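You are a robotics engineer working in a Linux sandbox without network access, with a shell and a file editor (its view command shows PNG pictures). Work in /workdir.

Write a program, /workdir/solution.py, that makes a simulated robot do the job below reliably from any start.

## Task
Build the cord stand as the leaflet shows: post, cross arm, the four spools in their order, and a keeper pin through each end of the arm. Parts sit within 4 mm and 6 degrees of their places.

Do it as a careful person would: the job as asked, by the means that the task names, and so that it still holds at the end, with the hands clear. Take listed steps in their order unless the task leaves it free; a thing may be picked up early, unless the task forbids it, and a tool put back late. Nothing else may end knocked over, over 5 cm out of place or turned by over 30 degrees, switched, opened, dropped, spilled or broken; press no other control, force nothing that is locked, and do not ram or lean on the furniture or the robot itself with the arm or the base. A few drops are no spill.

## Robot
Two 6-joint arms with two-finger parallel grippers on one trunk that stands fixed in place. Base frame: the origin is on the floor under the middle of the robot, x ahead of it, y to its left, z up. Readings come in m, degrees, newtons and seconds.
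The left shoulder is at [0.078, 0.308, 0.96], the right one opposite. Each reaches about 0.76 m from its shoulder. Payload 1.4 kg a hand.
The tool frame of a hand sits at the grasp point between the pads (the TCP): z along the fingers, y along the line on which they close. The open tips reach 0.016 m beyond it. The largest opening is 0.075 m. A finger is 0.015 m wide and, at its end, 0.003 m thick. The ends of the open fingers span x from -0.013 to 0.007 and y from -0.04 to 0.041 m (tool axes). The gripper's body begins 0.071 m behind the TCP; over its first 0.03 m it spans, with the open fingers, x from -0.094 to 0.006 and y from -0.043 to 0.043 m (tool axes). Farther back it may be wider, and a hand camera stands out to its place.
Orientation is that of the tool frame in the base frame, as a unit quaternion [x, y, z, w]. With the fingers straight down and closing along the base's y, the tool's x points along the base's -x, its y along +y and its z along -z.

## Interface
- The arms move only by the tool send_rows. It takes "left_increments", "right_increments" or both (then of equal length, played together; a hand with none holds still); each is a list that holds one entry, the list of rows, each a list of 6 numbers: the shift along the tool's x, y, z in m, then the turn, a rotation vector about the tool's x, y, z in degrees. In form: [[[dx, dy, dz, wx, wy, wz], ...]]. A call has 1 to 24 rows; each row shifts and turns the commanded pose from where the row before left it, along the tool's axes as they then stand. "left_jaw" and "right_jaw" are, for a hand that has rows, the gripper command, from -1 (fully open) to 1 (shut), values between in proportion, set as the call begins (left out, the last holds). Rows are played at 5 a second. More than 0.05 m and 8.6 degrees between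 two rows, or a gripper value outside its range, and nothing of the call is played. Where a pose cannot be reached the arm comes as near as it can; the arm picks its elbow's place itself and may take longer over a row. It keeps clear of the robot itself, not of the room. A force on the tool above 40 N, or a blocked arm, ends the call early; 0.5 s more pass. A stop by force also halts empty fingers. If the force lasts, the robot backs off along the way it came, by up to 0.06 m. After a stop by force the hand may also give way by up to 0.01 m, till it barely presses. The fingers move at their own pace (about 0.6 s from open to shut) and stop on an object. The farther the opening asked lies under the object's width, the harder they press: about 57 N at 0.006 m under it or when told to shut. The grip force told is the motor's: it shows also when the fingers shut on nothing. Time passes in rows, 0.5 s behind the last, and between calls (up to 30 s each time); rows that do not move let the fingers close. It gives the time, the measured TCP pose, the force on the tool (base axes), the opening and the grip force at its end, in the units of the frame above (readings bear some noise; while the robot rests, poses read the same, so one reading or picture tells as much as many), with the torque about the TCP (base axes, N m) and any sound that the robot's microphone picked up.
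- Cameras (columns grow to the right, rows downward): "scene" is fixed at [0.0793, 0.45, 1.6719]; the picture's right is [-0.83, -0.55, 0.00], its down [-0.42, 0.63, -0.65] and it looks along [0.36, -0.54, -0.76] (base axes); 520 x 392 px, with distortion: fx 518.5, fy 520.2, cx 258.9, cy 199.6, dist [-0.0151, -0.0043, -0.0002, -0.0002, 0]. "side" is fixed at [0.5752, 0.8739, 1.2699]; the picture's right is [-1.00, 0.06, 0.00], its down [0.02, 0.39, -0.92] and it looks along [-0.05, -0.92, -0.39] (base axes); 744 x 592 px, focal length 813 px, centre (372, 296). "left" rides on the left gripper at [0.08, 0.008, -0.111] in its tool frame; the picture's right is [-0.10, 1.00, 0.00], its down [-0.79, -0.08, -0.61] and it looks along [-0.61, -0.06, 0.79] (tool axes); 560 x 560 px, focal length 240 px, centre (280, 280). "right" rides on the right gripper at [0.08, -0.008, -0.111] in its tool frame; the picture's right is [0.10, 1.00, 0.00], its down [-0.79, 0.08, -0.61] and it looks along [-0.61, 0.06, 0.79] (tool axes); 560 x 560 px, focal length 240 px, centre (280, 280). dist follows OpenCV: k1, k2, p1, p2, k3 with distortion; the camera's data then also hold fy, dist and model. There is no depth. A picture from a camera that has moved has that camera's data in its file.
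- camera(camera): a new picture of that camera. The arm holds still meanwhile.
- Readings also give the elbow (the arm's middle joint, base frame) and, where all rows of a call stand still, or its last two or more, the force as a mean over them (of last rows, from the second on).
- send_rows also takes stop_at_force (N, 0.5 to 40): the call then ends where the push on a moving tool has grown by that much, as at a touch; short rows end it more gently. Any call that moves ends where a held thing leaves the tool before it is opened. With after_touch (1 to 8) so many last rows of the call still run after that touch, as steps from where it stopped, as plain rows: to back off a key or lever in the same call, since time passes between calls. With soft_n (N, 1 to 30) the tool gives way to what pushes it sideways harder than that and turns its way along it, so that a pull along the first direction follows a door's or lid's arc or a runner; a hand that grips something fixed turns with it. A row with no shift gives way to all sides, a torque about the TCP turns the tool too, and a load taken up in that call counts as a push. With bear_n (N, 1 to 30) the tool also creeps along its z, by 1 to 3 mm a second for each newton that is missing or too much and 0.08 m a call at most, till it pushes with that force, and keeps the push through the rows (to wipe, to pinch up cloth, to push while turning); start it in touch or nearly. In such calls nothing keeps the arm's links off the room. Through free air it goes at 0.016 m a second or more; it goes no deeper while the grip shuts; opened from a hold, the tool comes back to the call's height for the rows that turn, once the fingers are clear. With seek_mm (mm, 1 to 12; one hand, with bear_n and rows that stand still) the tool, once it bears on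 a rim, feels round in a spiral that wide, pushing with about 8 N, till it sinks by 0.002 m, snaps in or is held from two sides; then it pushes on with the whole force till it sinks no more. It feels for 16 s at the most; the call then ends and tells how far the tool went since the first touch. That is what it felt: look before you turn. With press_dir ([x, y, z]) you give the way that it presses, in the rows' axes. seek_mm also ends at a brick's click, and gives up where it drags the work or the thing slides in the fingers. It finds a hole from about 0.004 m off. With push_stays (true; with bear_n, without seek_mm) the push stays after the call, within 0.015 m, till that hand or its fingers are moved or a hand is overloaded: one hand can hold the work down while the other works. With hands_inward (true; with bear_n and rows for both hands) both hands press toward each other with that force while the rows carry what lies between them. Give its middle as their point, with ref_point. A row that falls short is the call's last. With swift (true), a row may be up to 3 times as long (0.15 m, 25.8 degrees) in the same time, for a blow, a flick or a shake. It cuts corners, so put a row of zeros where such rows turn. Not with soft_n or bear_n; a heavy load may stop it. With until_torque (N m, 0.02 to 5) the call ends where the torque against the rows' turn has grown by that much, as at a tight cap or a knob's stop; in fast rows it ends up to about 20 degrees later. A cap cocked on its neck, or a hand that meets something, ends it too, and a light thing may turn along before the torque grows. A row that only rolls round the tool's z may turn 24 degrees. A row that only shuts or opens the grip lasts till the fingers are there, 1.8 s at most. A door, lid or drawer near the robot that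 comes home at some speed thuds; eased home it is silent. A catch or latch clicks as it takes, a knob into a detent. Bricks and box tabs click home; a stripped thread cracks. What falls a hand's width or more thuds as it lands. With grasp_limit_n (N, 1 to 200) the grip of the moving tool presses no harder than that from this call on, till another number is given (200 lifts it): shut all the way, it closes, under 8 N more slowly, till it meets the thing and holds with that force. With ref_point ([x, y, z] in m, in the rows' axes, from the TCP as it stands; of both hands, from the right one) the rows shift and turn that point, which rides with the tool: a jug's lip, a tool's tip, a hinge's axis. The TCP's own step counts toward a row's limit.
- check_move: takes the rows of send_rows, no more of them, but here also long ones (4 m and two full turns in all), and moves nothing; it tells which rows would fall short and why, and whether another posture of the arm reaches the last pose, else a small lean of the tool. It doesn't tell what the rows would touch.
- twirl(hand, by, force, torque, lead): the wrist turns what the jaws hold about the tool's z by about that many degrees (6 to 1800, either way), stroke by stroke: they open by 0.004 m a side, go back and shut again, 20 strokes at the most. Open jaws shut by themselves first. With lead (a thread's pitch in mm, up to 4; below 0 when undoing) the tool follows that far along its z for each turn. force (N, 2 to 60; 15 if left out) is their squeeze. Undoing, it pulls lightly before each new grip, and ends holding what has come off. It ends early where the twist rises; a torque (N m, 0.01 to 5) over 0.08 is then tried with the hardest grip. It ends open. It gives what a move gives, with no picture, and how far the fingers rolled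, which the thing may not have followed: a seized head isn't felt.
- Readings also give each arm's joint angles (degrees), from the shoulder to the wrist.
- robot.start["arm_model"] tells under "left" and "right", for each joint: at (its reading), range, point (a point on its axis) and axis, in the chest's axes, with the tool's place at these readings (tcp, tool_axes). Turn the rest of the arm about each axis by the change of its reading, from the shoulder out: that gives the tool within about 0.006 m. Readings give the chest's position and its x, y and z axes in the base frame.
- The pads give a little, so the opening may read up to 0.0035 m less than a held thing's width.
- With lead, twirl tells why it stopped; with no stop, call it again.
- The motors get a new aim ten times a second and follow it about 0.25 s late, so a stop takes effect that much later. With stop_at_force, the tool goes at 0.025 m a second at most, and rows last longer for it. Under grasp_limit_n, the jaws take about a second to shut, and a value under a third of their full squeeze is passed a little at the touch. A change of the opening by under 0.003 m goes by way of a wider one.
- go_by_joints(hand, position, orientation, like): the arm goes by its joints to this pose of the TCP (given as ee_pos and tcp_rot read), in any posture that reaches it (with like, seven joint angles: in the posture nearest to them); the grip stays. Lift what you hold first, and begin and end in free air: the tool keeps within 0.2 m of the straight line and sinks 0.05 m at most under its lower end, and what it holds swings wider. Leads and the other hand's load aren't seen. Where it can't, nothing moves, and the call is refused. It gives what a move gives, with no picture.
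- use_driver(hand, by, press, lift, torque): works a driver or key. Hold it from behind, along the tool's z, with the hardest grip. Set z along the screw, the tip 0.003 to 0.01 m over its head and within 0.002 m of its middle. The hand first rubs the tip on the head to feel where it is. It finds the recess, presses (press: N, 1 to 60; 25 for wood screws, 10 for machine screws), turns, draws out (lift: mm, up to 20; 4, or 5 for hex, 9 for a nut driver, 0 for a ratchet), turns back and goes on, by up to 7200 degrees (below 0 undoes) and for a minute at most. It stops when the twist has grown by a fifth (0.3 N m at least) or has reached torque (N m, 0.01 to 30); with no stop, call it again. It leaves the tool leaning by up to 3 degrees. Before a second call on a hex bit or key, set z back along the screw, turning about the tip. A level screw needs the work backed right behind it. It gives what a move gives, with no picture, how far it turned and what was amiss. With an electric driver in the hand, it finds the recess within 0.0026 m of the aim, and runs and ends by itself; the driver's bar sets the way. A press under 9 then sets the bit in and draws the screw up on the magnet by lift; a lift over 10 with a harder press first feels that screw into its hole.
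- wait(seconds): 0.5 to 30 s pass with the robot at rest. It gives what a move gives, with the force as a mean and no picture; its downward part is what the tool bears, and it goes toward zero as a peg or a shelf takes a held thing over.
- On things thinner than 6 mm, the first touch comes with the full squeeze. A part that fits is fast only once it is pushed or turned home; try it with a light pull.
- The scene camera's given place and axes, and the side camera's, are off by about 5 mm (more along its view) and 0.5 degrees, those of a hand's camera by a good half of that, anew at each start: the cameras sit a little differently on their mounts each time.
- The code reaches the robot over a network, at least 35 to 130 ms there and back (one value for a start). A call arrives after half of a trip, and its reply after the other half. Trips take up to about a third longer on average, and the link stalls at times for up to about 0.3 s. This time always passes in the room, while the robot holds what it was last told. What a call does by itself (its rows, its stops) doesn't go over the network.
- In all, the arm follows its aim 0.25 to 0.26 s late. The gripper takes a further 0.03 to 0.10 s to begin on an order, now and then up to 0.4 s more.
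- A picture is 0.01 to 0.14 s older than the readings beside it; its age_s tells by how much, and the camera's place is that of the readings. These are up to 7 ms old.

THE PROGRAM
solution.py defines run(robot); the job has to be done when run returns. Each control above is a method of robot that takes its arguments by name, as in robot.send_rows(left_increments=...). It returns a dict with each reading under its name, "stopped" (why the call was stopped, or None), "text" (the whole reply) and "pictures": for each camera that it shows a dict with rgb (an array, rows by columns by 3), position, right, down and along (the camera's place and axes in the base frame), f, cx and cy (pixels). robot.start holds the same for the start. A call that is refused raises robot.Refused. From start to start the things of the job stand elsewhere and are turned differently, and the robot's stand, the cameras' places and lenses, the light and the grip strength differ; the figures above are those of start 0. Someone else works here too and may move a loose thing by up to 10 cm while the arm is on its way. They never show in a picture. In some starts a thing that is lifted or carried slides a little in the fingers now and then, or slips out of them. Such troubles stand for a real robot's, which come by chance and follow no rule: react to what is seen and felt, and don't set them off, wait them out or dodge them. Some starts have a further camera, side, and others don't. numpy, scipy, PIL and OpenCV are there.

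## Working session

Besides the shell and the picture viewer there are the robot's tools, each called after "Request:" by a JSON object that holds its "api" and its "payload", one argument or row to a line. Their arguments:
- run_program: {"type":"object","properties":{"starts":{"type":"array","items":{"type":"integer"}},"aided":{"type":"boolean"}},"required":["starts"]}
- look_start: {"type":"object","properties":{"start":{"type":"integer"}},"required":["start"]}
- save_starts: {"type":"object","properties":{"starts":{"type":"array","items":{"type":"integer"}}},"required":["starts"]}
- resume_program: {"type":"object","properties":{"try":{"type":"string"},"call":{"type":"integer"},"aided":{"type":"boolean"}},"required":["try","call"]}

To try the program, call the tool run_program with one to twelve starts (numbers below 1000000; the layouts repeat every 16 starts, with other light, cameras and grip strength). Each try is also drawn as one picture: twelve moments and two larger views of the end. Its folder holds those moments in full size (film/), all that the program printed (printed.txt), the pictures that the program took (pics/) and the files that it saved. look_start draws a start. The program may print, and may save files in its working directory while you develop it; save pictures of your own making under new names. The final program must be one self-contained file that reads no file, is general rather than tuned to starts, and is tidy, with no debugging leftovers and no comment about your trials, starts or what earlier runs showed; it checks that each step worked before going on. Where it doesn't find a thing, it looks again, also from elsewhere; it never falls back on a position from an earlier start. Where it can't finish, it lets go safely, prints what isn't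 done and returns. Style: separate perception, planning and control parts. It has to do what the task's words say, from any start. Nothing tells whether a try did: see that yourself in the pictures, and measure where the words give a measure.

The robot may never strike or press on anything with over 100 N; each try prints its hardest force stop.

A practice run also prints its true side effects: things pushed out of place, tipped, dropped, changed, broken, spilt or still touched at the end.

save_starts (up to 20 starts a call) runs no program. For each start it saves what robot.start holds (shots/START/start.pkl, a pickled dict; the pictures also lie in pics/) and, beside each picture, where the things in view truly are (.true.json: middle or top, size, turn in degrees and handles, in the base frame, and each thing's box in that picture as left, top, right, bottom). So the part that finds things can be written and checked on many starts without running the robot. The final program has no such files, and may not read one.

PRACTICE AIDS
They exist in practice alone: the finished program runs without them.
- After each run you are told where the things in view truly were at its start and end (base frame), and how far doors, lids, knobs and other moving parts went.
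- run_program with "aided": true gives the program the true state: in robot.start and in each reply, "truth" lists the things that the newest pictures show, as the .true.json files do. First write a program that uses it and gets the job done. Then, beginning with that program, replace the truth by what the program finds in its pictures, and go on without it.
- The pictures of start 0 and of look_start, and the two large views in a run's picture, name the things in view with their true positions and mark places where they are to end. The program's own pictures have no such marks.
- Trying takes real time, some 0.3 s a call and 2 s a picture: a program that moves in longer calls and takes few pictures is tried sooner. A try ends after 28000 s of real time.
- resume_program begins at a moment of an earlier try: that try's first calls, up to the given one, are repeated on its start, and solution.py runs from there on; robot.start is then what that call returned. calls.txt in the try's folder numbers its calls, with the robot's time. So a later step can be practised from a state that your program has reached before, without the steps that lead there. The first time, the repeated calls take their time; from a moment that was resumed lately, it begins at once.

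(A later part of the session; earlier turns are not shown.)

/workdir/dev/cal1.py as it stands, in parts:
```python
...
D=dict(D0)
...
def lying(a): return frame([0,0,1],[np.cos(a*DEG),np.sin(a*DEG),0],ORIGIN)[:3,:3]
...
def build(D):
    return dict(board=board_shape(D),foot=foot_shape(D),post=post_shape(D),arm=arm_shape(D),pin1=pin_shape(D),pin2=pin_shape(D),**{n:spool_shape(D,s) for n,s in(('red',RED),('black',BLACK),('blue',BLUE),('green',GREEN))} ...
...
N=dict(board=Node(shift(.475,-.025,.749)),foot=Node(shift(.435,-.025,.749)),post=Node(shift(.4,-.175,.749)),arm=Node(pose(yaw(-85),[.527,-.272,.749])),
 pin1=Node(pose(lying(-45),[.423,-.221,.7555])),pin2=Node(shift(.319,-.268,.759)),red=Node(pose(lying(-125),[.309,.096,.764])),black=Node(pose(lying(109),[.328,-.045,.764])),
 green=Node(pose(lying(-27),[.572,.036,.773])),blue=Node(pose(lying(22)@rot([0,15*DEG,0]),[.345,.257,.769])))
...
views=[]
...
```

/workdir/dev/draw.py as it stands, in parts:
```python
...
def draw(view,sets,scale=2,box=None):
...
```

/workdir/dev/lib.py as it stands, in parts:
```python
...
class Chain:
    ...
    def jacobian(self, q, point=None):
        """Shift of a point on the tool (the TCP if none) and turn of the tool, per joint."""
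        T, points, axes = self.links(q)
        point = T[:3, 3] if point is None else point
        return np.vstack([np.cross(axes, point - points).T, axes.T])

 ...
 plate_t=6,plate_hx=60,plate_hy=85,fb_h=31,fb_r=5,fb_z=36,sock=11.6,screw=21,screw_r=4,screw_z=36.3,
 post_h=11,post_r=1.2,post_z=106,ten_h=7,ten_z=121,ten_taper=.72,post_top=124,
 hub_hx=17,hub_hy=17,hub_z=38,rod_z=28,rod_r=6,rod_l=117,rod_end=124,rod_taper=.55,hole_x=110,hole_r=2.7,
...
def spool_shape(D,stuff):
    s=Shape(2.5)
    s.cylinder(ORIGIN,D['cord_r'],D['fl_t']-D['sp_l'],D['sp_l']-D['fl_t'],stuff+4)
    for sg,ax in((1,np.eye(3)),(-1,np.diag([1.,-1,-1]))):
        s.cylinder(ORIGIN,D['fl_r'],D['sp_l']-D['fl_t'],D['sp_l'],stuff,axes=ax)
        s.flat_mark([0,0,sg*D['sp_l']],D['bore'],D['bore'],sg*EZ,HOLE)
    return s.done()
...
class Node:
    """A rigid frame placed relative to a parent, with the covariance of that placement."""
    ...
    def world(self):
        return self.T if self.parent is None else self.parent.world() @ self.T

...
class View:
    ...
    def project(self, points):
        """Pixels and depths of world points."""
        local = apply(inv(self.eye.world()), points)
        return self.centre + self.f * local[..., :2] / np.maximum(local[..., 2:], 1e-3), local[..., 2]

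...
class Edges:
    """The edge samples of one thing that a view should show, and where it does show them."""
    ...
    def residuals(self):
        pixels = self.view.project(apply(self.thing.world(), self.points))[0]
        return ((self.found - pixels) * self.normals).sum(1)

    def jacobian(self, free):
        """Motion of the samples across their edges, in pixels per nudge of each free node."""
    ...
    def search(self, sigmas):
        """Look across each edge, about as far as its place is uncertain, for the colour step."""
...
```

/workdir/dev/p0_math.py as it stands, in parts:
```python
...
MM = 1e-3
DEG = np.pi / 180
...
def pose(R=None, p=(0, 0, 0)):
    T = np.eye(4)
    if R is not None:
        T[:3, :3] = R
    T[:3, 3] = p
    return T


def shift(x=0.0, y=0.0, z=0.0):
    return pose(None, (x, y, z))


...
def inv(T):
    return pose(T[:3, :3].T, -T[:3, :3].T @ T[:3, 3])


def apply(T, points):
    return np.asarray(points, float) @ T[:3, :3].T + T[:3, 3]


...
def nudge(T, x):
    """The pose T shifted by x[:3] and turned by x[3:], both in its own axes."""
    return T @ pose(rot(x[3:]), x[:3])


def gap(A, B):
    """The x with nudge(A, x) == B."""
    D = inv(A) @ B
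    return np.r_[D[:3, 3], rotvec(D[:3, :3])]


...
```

```bash
cd /workdir/dev; cat x_rig.py cal1.py draw.py mont.py crop.py
```

```text
import pickle
np.set_printoptions(precision=2,suppress=True,linewidth=200)
def read_pose(r,h): return pose(Rotation.from_quat(r[h+'_tcp_rot']).as_matrix(), r[h+'_ee_pos'])
def down(yaw=0.): return rot([0,0,yaw*DEG])@np.diag([-1.,1,-1])
def row(A,B):
    x=gap(A,B); return [float(v) for v in np.r_[x[:3],x[3:]/DEG]]
HULL=np.array([[x,y,z] for x,z,w in((.007,.016,.041),(-.013,.016,.041),(.006,-.071,.06),(-.094,-.071,.06),(.1,-.111,.02),(.08,-.09,.02),(-.1,-.2,.04)) for y in(-w,w)])
class Rig:
    def __init__(s,robot):
        s.robot=robot; s.r=robot.start; s.log=[('start',None,robot.start)]
        s.K={h:Chain(robot.start,h) for h in('left','right')}
        s.qc={h:s.q(h) for h in s.K}
    def q(s,h):
        q=np.array(s.r[h+'_joint angles'])[REAL_JOINTS]*DEG
        return q
    def call(s,name,**k):
        r=getattr(s.robot,name)(**k); s.log.append((name,dict(k,qc={h:T.copy() for h,T in s.qc.items()}),r))
        if 'left_ee_pos' in r: s.r=r
        if r['stopped'] or 'out of reach' in r['text']: print('!!',r['stopped'],[l for l in r['text'].split('\n') if 'reach' in l])
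        return r
    def jump(s,h,T):
        s.qc[h]=s.K[h].ik(T)
        return s.call('go_by_joints',hand=h,position=[float(x) for x in T[:3,3]],orientation=[float(x) for x in Rotation.from_matrix(T[:3,:3]).as_quat()])
    def play(s,h,qs,**k):
        K=s.K[h]; P=[K.fk(q) for q in [s.qc[h]]+list(qs)]; s.qc[h]=np.array(qs[-1])
        rows=[row(a,b) for a,b in zip(P,P[1:])]
        for i in range(0,len(rows),24): r=s.call('send_rows',**{h+'_increments':[rows[i:i+24]]},**k)
        return r
    def goq(s,h,q,hold=4,**k):
        K=s.K[h]; n=1
        while True:
            qs=np.linspace(s.qc[h],q,n+1); P=[K.fk(a) for a in qs]
            G=np.array([gap(a,b) for a,b in zip(P,P[1:])])
            if np.linalg.norm(G[:,:3],axis=1).max()<0.035 and np.linalg.norm(G[:,3:],axis=1).max()<7*DEG: break
            n+=1
        return s.play(h,list(qs[1:])+[q]*hold,**k)
    def go(s,h,T,**k):
        q=s.K[h].ik(T)
        if s.K[h].margin(q)<3*DEG: print('unreachable',T[:3,3],None if q is None else q/DEG); return False
        s.goq(h,q,**k); return True
    def over(s,h,T,z=0.96):
        K=s.K[h]; q=K.ik(T)
        if K.margin(q)<3*DEG: print('unreachable',T[:3,3],None if q is None else q/DEG); return False
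        def lift(q):
            q=q.copy()
            while apply(K.fk(q),HULL)[:,2].min()<z-0.03: q[1]-=DEG
            return q
        s.goq(h,lift(s.qc[h]),hold=0); s.goq(h,lift(q),hold=0); s.goq(h,q,hold=5); return True
    def pic(s,c): return s.call('camera',camera=c)
    def save(s): pickle.dump(s.log,open('log.pkl','wb'))
def tilted(p,h,tilt,yaw=0):
    az=np.degrees(np.arctan2(p[1]-(0.3 if h=='left' else -0.3),p[0]-0.06))
    return pose(down(az)@rot([0,-tilt*DEG,0])@rot([0,0,yaw*DEG]),p)
def view(target,az,tilt,dist,up=25,zmin=None):
    """tool heading az, leaning outward by tilt; target lies up degrees above the picture's centre"""
    R=down(az)@rot([0,-tilt*DEG,0]); a=(37.6-up)*DEG
    p=np.array(target)-R@(np.array([0.08,0,-0.111])+dist*np.array([-np.sin(a),0,np.cos(a)]))
    T=pose(R,p)
    if zmin: T[2,3]+=max(0,zmin-apply(T,HULL)[:,2].min())
    return T
import sys,pickle,time; sys.path.insert(0,'dev')
from lib import *
from mont import mont
from draw import draw
np.set_printoptions(precision=2,suppress=True,linewidth=200)
out=pickle.load(open('v/rough.pkl','rb'))
D=dict(D0)
def yaw(a): return rot([0,0,a*DEG])
def lying(a): return frame([0,0,1],[np.cos(a*DEG),np.sin(a*DEG),0],ORIGIN)[:3,:3]
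def hand_shape():
    s=Shape()
    for sg in(1,-1):
        s.solids.append(Solid(np.array([[7,36*sg,17],[-13,36*sg,17],[7,42*sg,17],[-13,42*sg,17],[8,36*sg,-73],[-94,36*sg,-73],[8,66*sg,-73],[-94,66*sg,-73]])*MM,HAND))
    s.prism(np.array([-44,0,0]),55,62,-200,-68,HAND,edges=False)
    return s.done()
HS=hand_shape()
MOUNT={'left':pose(rot(np.array([-28.42,-31.32,91.75])*DEG),[.080,.008,-.1117]),'right':pose(rot(np.array([-30.6,-27.7,81.1])*DEG),[.080,-.008,-.1117])}
tb=Shape(); tb.prism(np.array([300,0,0]),500,900,-40,-9,TABLE,edges=False); tb.done()
def build(D):
    return dict(board=board_shape(D),foot=foot_shape(D),post=post_shape(D),arm=arm_shape(D),pin1=pin_shape(D),pin2=pin_shape(D),**{n:spool_shape(D,s) for n,s in(('red',RED),('black',BLACK),('blue',BLUE),('green',GREEN))})
S=build(D)
N=dict(board=Node(shift(.475,-.025,.749)),foot=Node(shift(.435,-.025,.749)),post=Node(shift(.4,-.175,.749)),arm=Node(pose(yaw(-85),[.527,-.272,.749])),
 pin1=Node(pose(lying(-45),[.423,-.221,.7555])),pin2=Node(shift(.319,-.268,.759)),red=Node(pose(lying(-125),[.309,.096,.764])),black=Node(pose(lying(109),[.328,-.045,.764])),
 green=Node(pose(lying(-27),[.572,.036,.773])),blue=Node(pose(lying(22)@rot([0,15*DEG,0]),[.345,.257,.769])))
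for k in N: N[k].shape=S[k]
table=Node(N['board'].T,None,tb)
views=[]
for cam,p,T in out:
    eye=Node(T,None,None,spread(5,5,5,1.5,1.5,1.5)); v=View(p,eye); v.cam=cam; v.hand=Node(inv(MOUNT[cam]),eye,HS); views.append(v)
if __name__=='__main__':
    ims=[]
    for i,v in enumerate(views):
        t=time.time()
        scene=list(N.values())+[table,v.hand]
        sets,cov=fit([(v,[N['board'],N['foot']],scene)],[v.eye])
        print(i,[np.array(e.support()) for e in sets],np.sqrt(np.diag(cov[0]))/np.repeat([MM,DEG],3),round(time.time()-t,2))
        sets=[Edges(v,n,scene) for n in N.values()]
        for e in sets: e.search(np.full(len(e.points),1.))
        ims.append(draw(v,sets)[:760])
    pickle.dump([v.eye.T for v in views],open('v/cam1.pkl','wb'))
    mont([ims[i] for i in(4,10,15,20)],2,'v/a.png',0.85)
import cv2,numpy as np
from lib import apply
def draw(view,sets,scale=2,box=None):
    im=cv2.resize(np.uint8(np.clip(view.rgb,0,255))[...,::-1],None,fx=scale,fy=scale,interpolation=cv2.INTER_CUBIC).copy()
    for e in sets:
        if e.view is not view or not len(e.points): continue
        p=view.project(apply(e.thing.world(),e.points))[0]; r=e.residuals()
        for a,b,t,x in zip(p,e.found,e.trust,r):
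            a=np.int32(((a+.5)*scale-.5)*16); b=np.int32(((b+.5)*scale-.5)*16)
            col=(0,255,0) if t>.2 and abs(x)<1 else (0,0,255) if t>.2 else (255,0,255)
            if t>.2 and abs(x)>=1: cv2.line(im,a,b,col,1,cv2.LINE_AA,4)
            cv2.circle(im,a,12,col,-1,cv2.LINE_AA,4)
    if box is not None:
        x,y,r=box; im=cv2.copyMakeBorder(im,*[r*scale]*4,0); x=int(np.clip(x,0,view.size[0]));y=int(np.clip(y,0,view.size[1])); im=im[y*scale:(y+2*r)*scale,x*scale:(x+2*r)*scale]
    return im
import sys,cv2,numpy as np
def mont(ims,cols,out,scale=1):
    ims=[cv2.resize(i,None,fx=scale,fy=scale,interpolation=cv2.INTER_CUBIC) if scale!=1 else i for i in ims]
    h=max(i.shape[0] for i in ims);w=max(i.shape[1] for i in ims)
    rows=(len(ims)+cols-1)//cols
    G=np.zeros((rows*h,cols*w,3),np.uint8)
    for n,i in enumerate(ims): G[n//cols*h:n//cols*h+i.shape[0],n%cols*w:n%cols*w+i.shape[1]]=i
    cv2.imwrite(out,G)
if __name__=='__main__':
    out,cols,scale=sys.argv[1],int(sys.argv[2]),float(sys.argv[3])
    ims=[]
    for f in sys.argv[4:]:
        i=cv2.imread(f); cv2.putText(i,f.split('/')[-1][:-4],(3,14),0,0.5,(0,255,255),1); ims.append(i)
    mont(ims,cols,out,scale)
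import sys,cv2,numpy as np
from mont import mont
def crops(out,cols,size,items):
    ims=[]
    for f,x,y,r,*rest in items:
        i=cv2.imread(f); i=cv2.copyMakeBorder(i,200,200,200,200,0)
        c=i[200+y-r:200+y+r,200+x-r:200+x+r]
        if rest: c=c[::-1,::-1]
        ims.append(cv2.resize(c,(size,size),interpolation=cv2.INTER_CUBIC))
    mont(ims,cols,out)
```

```bash
cd /workdir; python dev/mont.py v/a.png 3 1 runs/005_start1/pics/*_right.png 2>&1 | head; ls runs/005_start1/pics | head -60; cat shots/1/pics/*scene.true.json | head -120
```

```text
000_left.json
000_left.png
000_right.json
000_right.png
000_scene.json
000_scene.png
000_side.json
000_side.png
009_right.json
009_right.png
014_right.json
014_right.png
019_right.json
019_right.png
024_right.json
024_right.png
029_right.json
029_right.png
033_right.json
033_right.png
038_right.json
038_right.png
043_right.json
043_right.png
048_right.json
048_right.png
053_right.json
053_right.png
058_right.json
058_right.png
063_right.json
063_right.png
068_right.json
068_right.png
073_right.json
073_right.png
078_right.json
078_right.png
083_right.json
083_right.png
092_left.json
092_left.png
097_left.json
097_left.png
102_left.json
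102_left.png
106_left.json
106_left.png
111_left.json
111_left.png
116_left.json
116_left.png
{"time_s": 0.0, "things": [{"name": "stand post", "centre": [0.4, -0.175, 0.811], "size": [0.022, 0.022, 0.124], "yaw": -90.0, "tilt": 0, "foot_top_z": [0.749, 0.873], "box": [268, 125, 279, 161]}, {"name": "cross arm", "centre": [0.527, -0.272, 0.768], "size": [0.248, 0.034, 0.038], "yaw": -85.0, "tilt": 0, "foot_top_z": [0.749, 0.787], "box": [214, 86, 229, 164]}, {"name": "black cord spool", "centre": [0.328, -0.045, 0.764], "size": [0.04, 0.048, 0.048], "yaw": 109.0, "tilt": 0, "foot_top_z": [0.74, 0.788], "box": [292, 190, 319, 216]}, {"name": "red cord spool", "centre": [0.309, 0.096, 0.764], "size": [0.04, 0.048, 0.048], "yaw": -125.0, "tilt": 0, "foot_top_z": [0.74, 0.788], "box": [304, 247, 333, 277]}, {"name": "green cord spool", "centre": [0.572, 0.036, 0.773], "size": [0.04, 0.048, 0.048], "yaw": -27.0, "tilt": 0, "foot_top_z": [0.749, 0.797], "box": [180, 220, 208, 248]}, {"name": "blue cord spool", "centre": [0.345, 0.257, 0.769], "size": [0.04, 0.048, 0.048], "yaw": 22.0, "tilt": 15, "foot_top_z": [0.739, 0.798], "box": [290, 324, 322, 355]}, {"name": "keeper pin", "centre": [0.423, -0.221, 0.756], "size": [0.013, 0.013, 0.038], "yaw": 45.0, "tilt": 90, "foot_top_z": [0.749, 0.762], "box": [256, 138, 268, 148]}, {"name": "keeper pin", "centre": [0.319, -0.268, 0.759], "size": [0.013, 0.013, 0.038], "yaw": 45.0, "tilt": 0, "foot_top_z": [0.74, 0.778], "box": [302, 122, 307, 129]}, {"name": "stand foot", "centre": [0.435, -0.025, 0.767], "size": [0.17, 0.12, 0.036], "yaw": -90.0, "tilt": 0, "foot_top_z": [0.749, 0.785], "box": [231, 181, 286, 249]}, {"name": "blue work board", "centre": [0.475, -0.025, 0.756], "size": [0.68, 0.24, 0.033], "yaw": -90.0, "tilt": 0, "foot_top_z":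 [0.74, 0.773], "box": [172, 102, 301, 374]}]}
```

View /workdir/start0/pics/000_side.png

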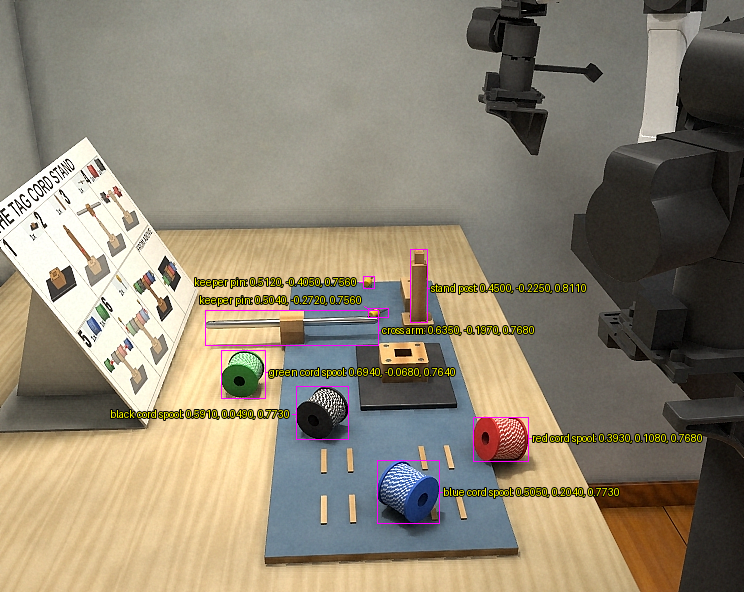

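```bash
cd /workdir; python dev/mont.py v/a.png 4 0.9 $(ls runs/005_start1/pics/*_right.png | tail -n +2 | head -12); python dev/mont.py v/b.png 4 0.9 $(ls runs/005_start1/pics/*_right.png | tail -n 4) $(ls runs/005_start1/pics/*_left.png | tail -n +2)
```

```text
(no output)
```

View /workdir/v/a.png

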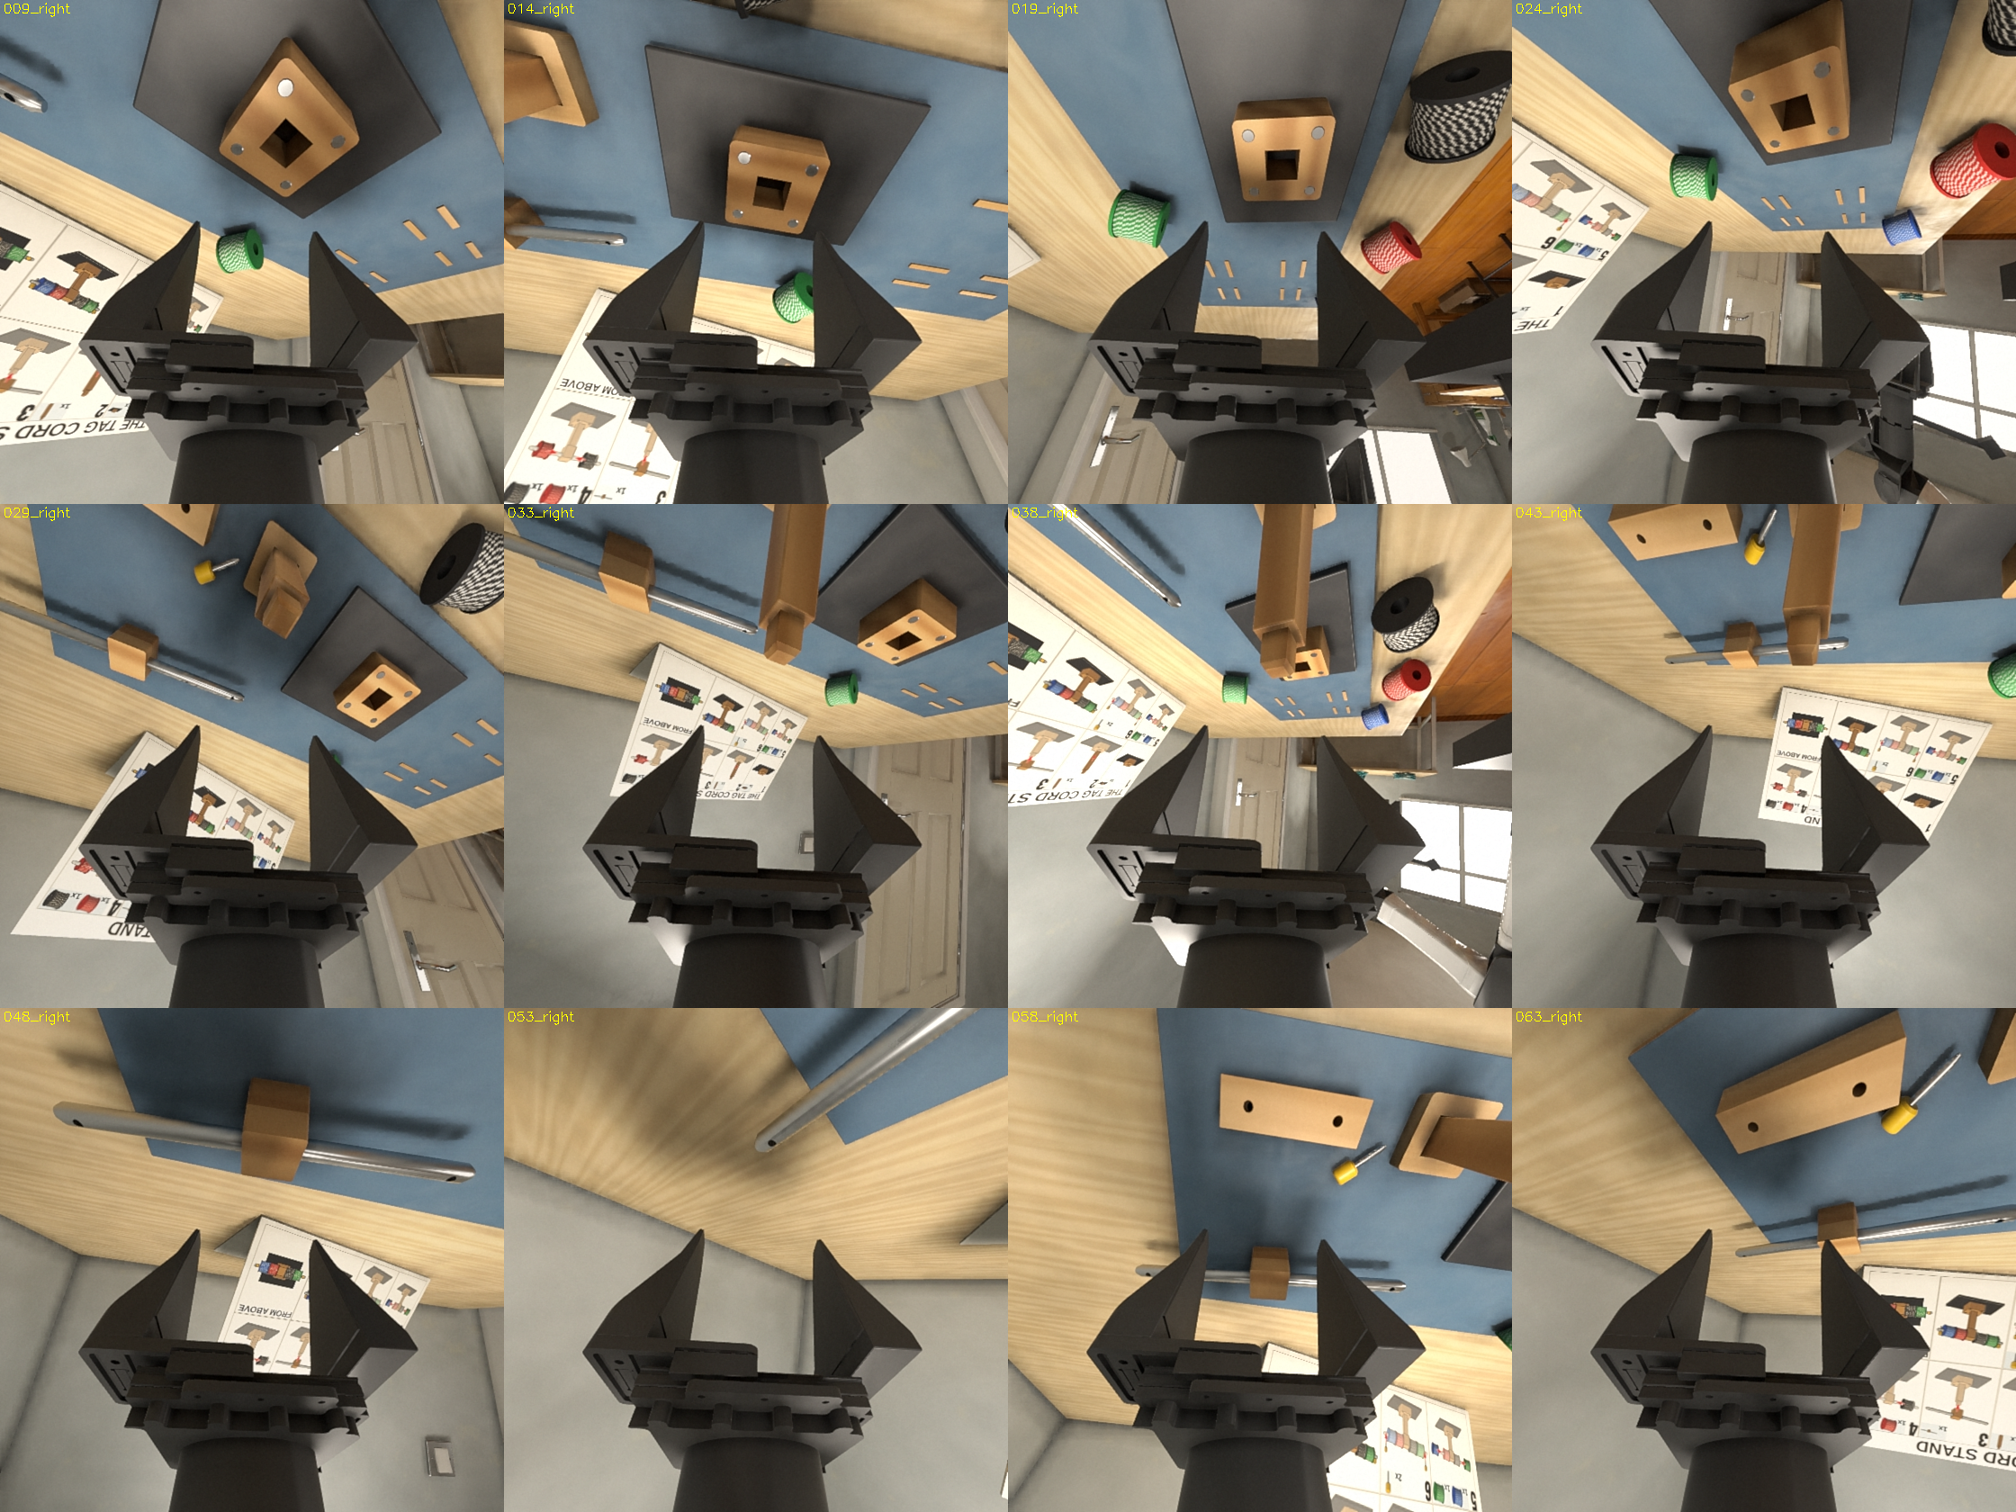

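View /workdir/v/b.png

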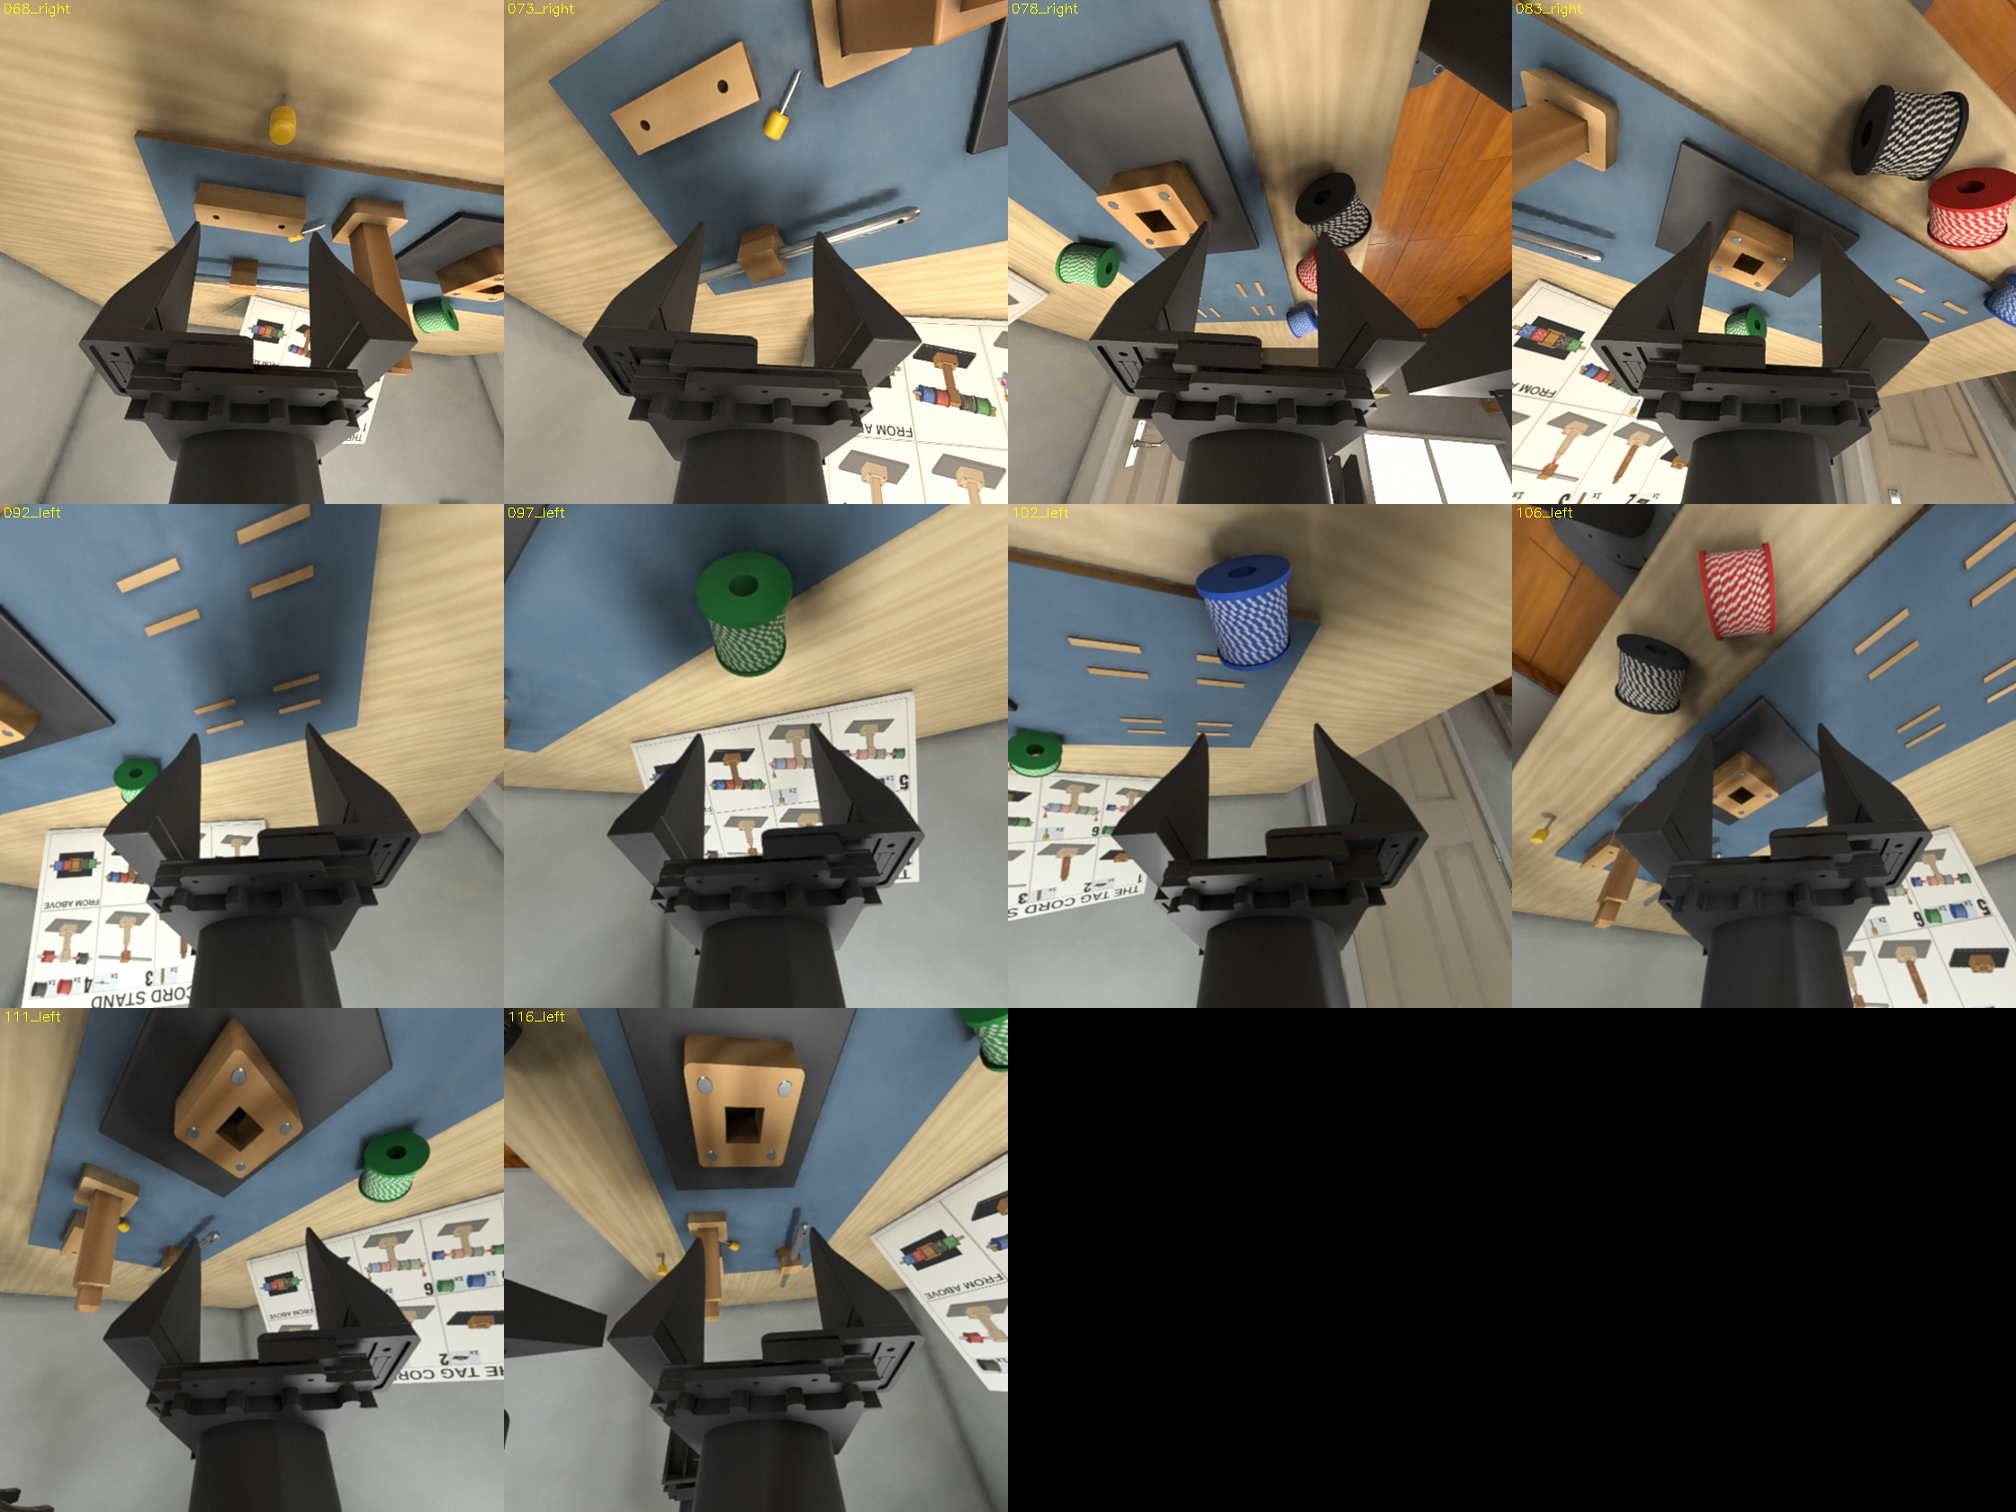

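```bash
cd /workdir; cat > dev/cal2.py <<'EOF'
import sys,pickle,time; sys.path.insert(0,'dev')
from cal1 import *
import cal1
cams=pickle.load(open('v/cam1.pkl','rb'))
for v,T in zip(views,cams): v.eye.T=T
black2=Node(pose(lying(115),[.300,.010,.764]),None,S['black'])
D.update(strip_xc=-15,strip_x=55)
try:
    st=pickle.load(open('v/ba.pkl','rb')); D.update(st['D'])
    for v,T in zip(views,st['cams']): v.eye.T=T
    for k in N: N[k].T=st['N'][k]
    black2.T=st['b2']
except FileNotFoundError: pass
for a in sys.argv[2:]:
    k,x=a.split('='); D[k]=float(x)
FIX=('board_t','post_top','sp_l','fl_r','tip_l','rod_end')
keys=[k for k in D if k not in FIX]
objs=[N[k] for k in N if k not in('board',)]+[black2]
free=[v.eye for v in views]+objs
D00=dict(D)
def setshapes():
    S=build(D)
    for k in N: N[k].shape=S[k]
    black2.shape=S['black']; return S
def scene_of(i):
    things=[n for k,n in N.items() if not(k=='black' and 15<=i<=21)]+([black2] if 15<=i<=21 else [])
    return things,things+[table,views[i].hand]
owner={'board':board_shape,'foot':foot_shape,'post':post_shape,'arm':arm_shape,'pin':pin_shape,'spool':lambda D:spool_shape(D,RED)}
def kind(n):
    if n is black2: return 'spool'
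    k=[k for k in N if N[k] is n][0]
    return 'pin' if k.startswith('pin') else k if k in owner else 'spool'
means={id(n):n.T.copy() for n in objs}
means[id(N['foot'])]=shift(.435,-.025,.749); means[id(N['post'])]=shift(.4,-.175,.749)
sched=[float(x) for x in sys.argv[1].split(',')]
for sg in sched:
    t0=time.time()
    for k in keys: D[k]+=np.random.rand()*1e-3
    S=setshapes()
    dP={}
    for kd,f in owner.items():
        base=f(D); dP[kd]={}
        for k in keys:
            E=dict(D); E[k]+=1e-5; p=f(E).points
            if p.shape==base.points.shape and np.abs(p-base.points).max()>1e-13: dP[kd][k]=(p-base.points)/1e-5
    nf=len(free); n=6*nf+len(keys); blocks=[]; allsets=[]
    for i,v in enumerate(views):
        things,scene=scene_of(i); sets=[]
        for th in things:
            if th is N['red'] and 15<=i<=21: continue
            e=Edges(v,th,scene)
            if not len(e.points): continue
            dist=v.project(apply(th.world(),e.points))[1]
            sig=0.3+sg*MM*v.f/dist; e.search(sig); sets.append(e)
            fr=[v.eye]+([th] if th in objs else [])
            cols=np.concatenate([6*free.index(x)+np.arange(6) for x in fr])
            J=e.jacobian(fr); r=e.residuals(); ex=[];ec=[]
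            for k,d in dP[kind(th)].items():
                p0=e.points; e.points=p0+d[e.index]*1e-2; ex.append((r-e.residuals())/1e-2); e.points=p0; ec.append(6*nf+keys.index(k))
            blocks.append((np.r_[cols,ec].astype(int),np.c_[J,np.array(ex).T],r,e.weights*e.trust/.25,sig))
        allsets.append(sets)
    prior=np.zeros(n); back=np.zeros(n)
    for j,nd in enumerate(free):
        s=np.array([5,5,5,2,2,2.]) if nd not in objs else np.array([.05,.05,.05,.02,.02,.02]) if nd is N['foot'] else np.array([.3,.3,.05,.3,.3,.5]) if nd is N['post'] else np.array([1,1,1,2,2,2.])
        prior[6*j:6*j+6]=1/(s*np.repeat([MM,DEG],3))**2
        if nd in objs: back[6*j:6*j+6]=gap(nd.T,means[id(nd)])
    for j,k in enumerate(keys): prior[6*nf+j]=1/(0.1 if 'taper' in k else 3)**2
    x=np.zeros(n)
    for sc in(1,.5,.3,.2):
        H=np.diag(prior); g=prior*back
        for c,J,r,w,sig in blocks:
            rr=r-J@x[c]; ww=w/(1+(rr/(.4+sc*sig))**2)**2
            H[np.ix_(c,c)]+=J.T@(J*ww[:,None]); g[c]+=J.T@(ww*r)
        x=np.linalg.solve(H,g)
    for j,nd in enumerate(free): nd.T=nudge(nd.T,x[6*j:6*j+6])
    for j,k in enumerate(keys): D[k]+=x[6*nf+j]
    D['post_r']=max(D['post_r'],.2)
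    allr=np.concatenate([(r-J@x[c])[w>.3] for c,J,r,w,s in blocks])
    print(sg,'med',np.median(np.abs(allr)).round(3),'in',(np.abs(allr)<1).mean().round(3),round(time.time()-t0))
sd=np.sqrt(np.diag(np.linalg.inv(H)))[6*nf:]
print(' '.join(f'{k}={D[k]:.2f}({s:.2f})' for k,s in zip(keys,sd)))
for k in N: print(k,N[k].T[:3,3]*1000,gap(means.get(id(N[k]),N[k].T),N[k].T)/np.repeat([MM,DEG],3))
pickle.dump(dict(D=D,cams=[v.eye.T for v in views],N={k:N[k].T for k in N},b2=black2.T),open('v/ba.pkl','wb'))
setshapes(); ims=[]
for i,v in enumerate(views):
    things,scene=scene_of(i); sets=[Edges(v,n,scene) for n in things]
    for e in sets: e.search(np.full(len(e.points),1.))
    cv2.imwrite(f'v/ba{i:02d}.png',draw(v,sets,3)[:1000])
EOF
python dev/cal2.py 3,2,1.5,1; python dev/mont.py v/a.png 2 0.6 v/ba01.png v/ba11.png v/ba16.png v/ba21.png v/ba08.png v/ba07.png
```

```text
3.0 med 0.236 in 0.869 24
2.0 med 0.214 in 0.902 17
1.5 med 0.202 in 0.911 17
1.0 med 0.194 in 0.921 17
strip_y1=190.46(0.09) strip_y2=275.53(0.09) strip_x=55.31(0.03) strip_xc=-4.88(0.05) strip_dx=14.57(0.02) strip_w=2.79(0.02) strip_l=21.87(0.06) strip_h=2.89(0.08) blk_x=-75.17(0.03) blk_y=-252.80(0.05) blk_hx=12.99(0.02) blk_hy=44.44(0.05) blk_h=23.98(0.09) blk_hole=27.55(0.07) blk_hr=2.84(0.04) hold_h=22.05(0.03) hold_z=16.12(0.11) hold_r=3.08(0.15) plate_t=7.44(0.08) plate_hx=59.72(0.03) plate_hy=84.54(0.04) fb_h=29.99(0.02) fb_r=3.64(0.12) fb_z=36.39(0.07) sock=11.13(0.03) screw=21.09(0.03) screw_r=3.92(0.03) screw_z=35.97(0.07) post_h=10.99(0.05) post_r=1.21(0.21) post_z=104.46(0.14) ten_h=7.03(0.03) ten_z=121.11(0.19) ten_taper=0.77(0.01) hub_hx=16.81(0.04) hub_hy=16.52(0.07) hub_z=39.17(0.16) rod_z=27.51(0.13) rod_r=5.97(0.02) rod_l=119.40(0.17) rod_taper=0.60(0.02) hole_x=111.17(0.12) hole_r=2.20(0.08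) fl_t=2.93(0.03) cord_r=21.98(0.03) bore=7.13(0.10) head_r=6.28(0.04) head_l=15.03(0.24) head_top=0.31(0.24) shaft_r=1.75(0.08) shaft_l=34.55(0.40) tip_taper=0.38(0.08)
board [475. -25. 749.] [0. 0. 0. 0. 0. 0.]
foot [434.79 -24.87 749.13] [-0.21  0.13  0.13 -0.02 -0.01  0.02]
post [ 399.94 -175.11  749.01] [-0.06 -0.11  0.01  0.02 -0.19  0.02]
arm [ 526.85 -272.28  748.8 ] [ 0.26 -0.18 -0.2  -0.52  0.12  0.55]
pin1 [ 423.29 -221.18  756.27] [ 0.77 -0.07  0.33 -0.8  -0.68 -0.12]
pin2 [ 318.55 -268.35  758.83] [-0.45 -0.35 -0.17 -0.42  0.92 -0.01]
red [308.78  97.17 763.3 ] [-0.7   0.85 -0.83 -0.53  0.04 -0.14]
black [327.95 -45.2  763.58] [-0.42 -0.11 -0.17  0.51  0.11  0.57]
green [571.99  36.34 773.25] [ 0.25 -0.3  -0.17  0.38  0.27  0.5 ]
blue [344.15 257.56 768.42] [-0.41 -0.84 -0.71 -0.38 -0.81  0.06]
```

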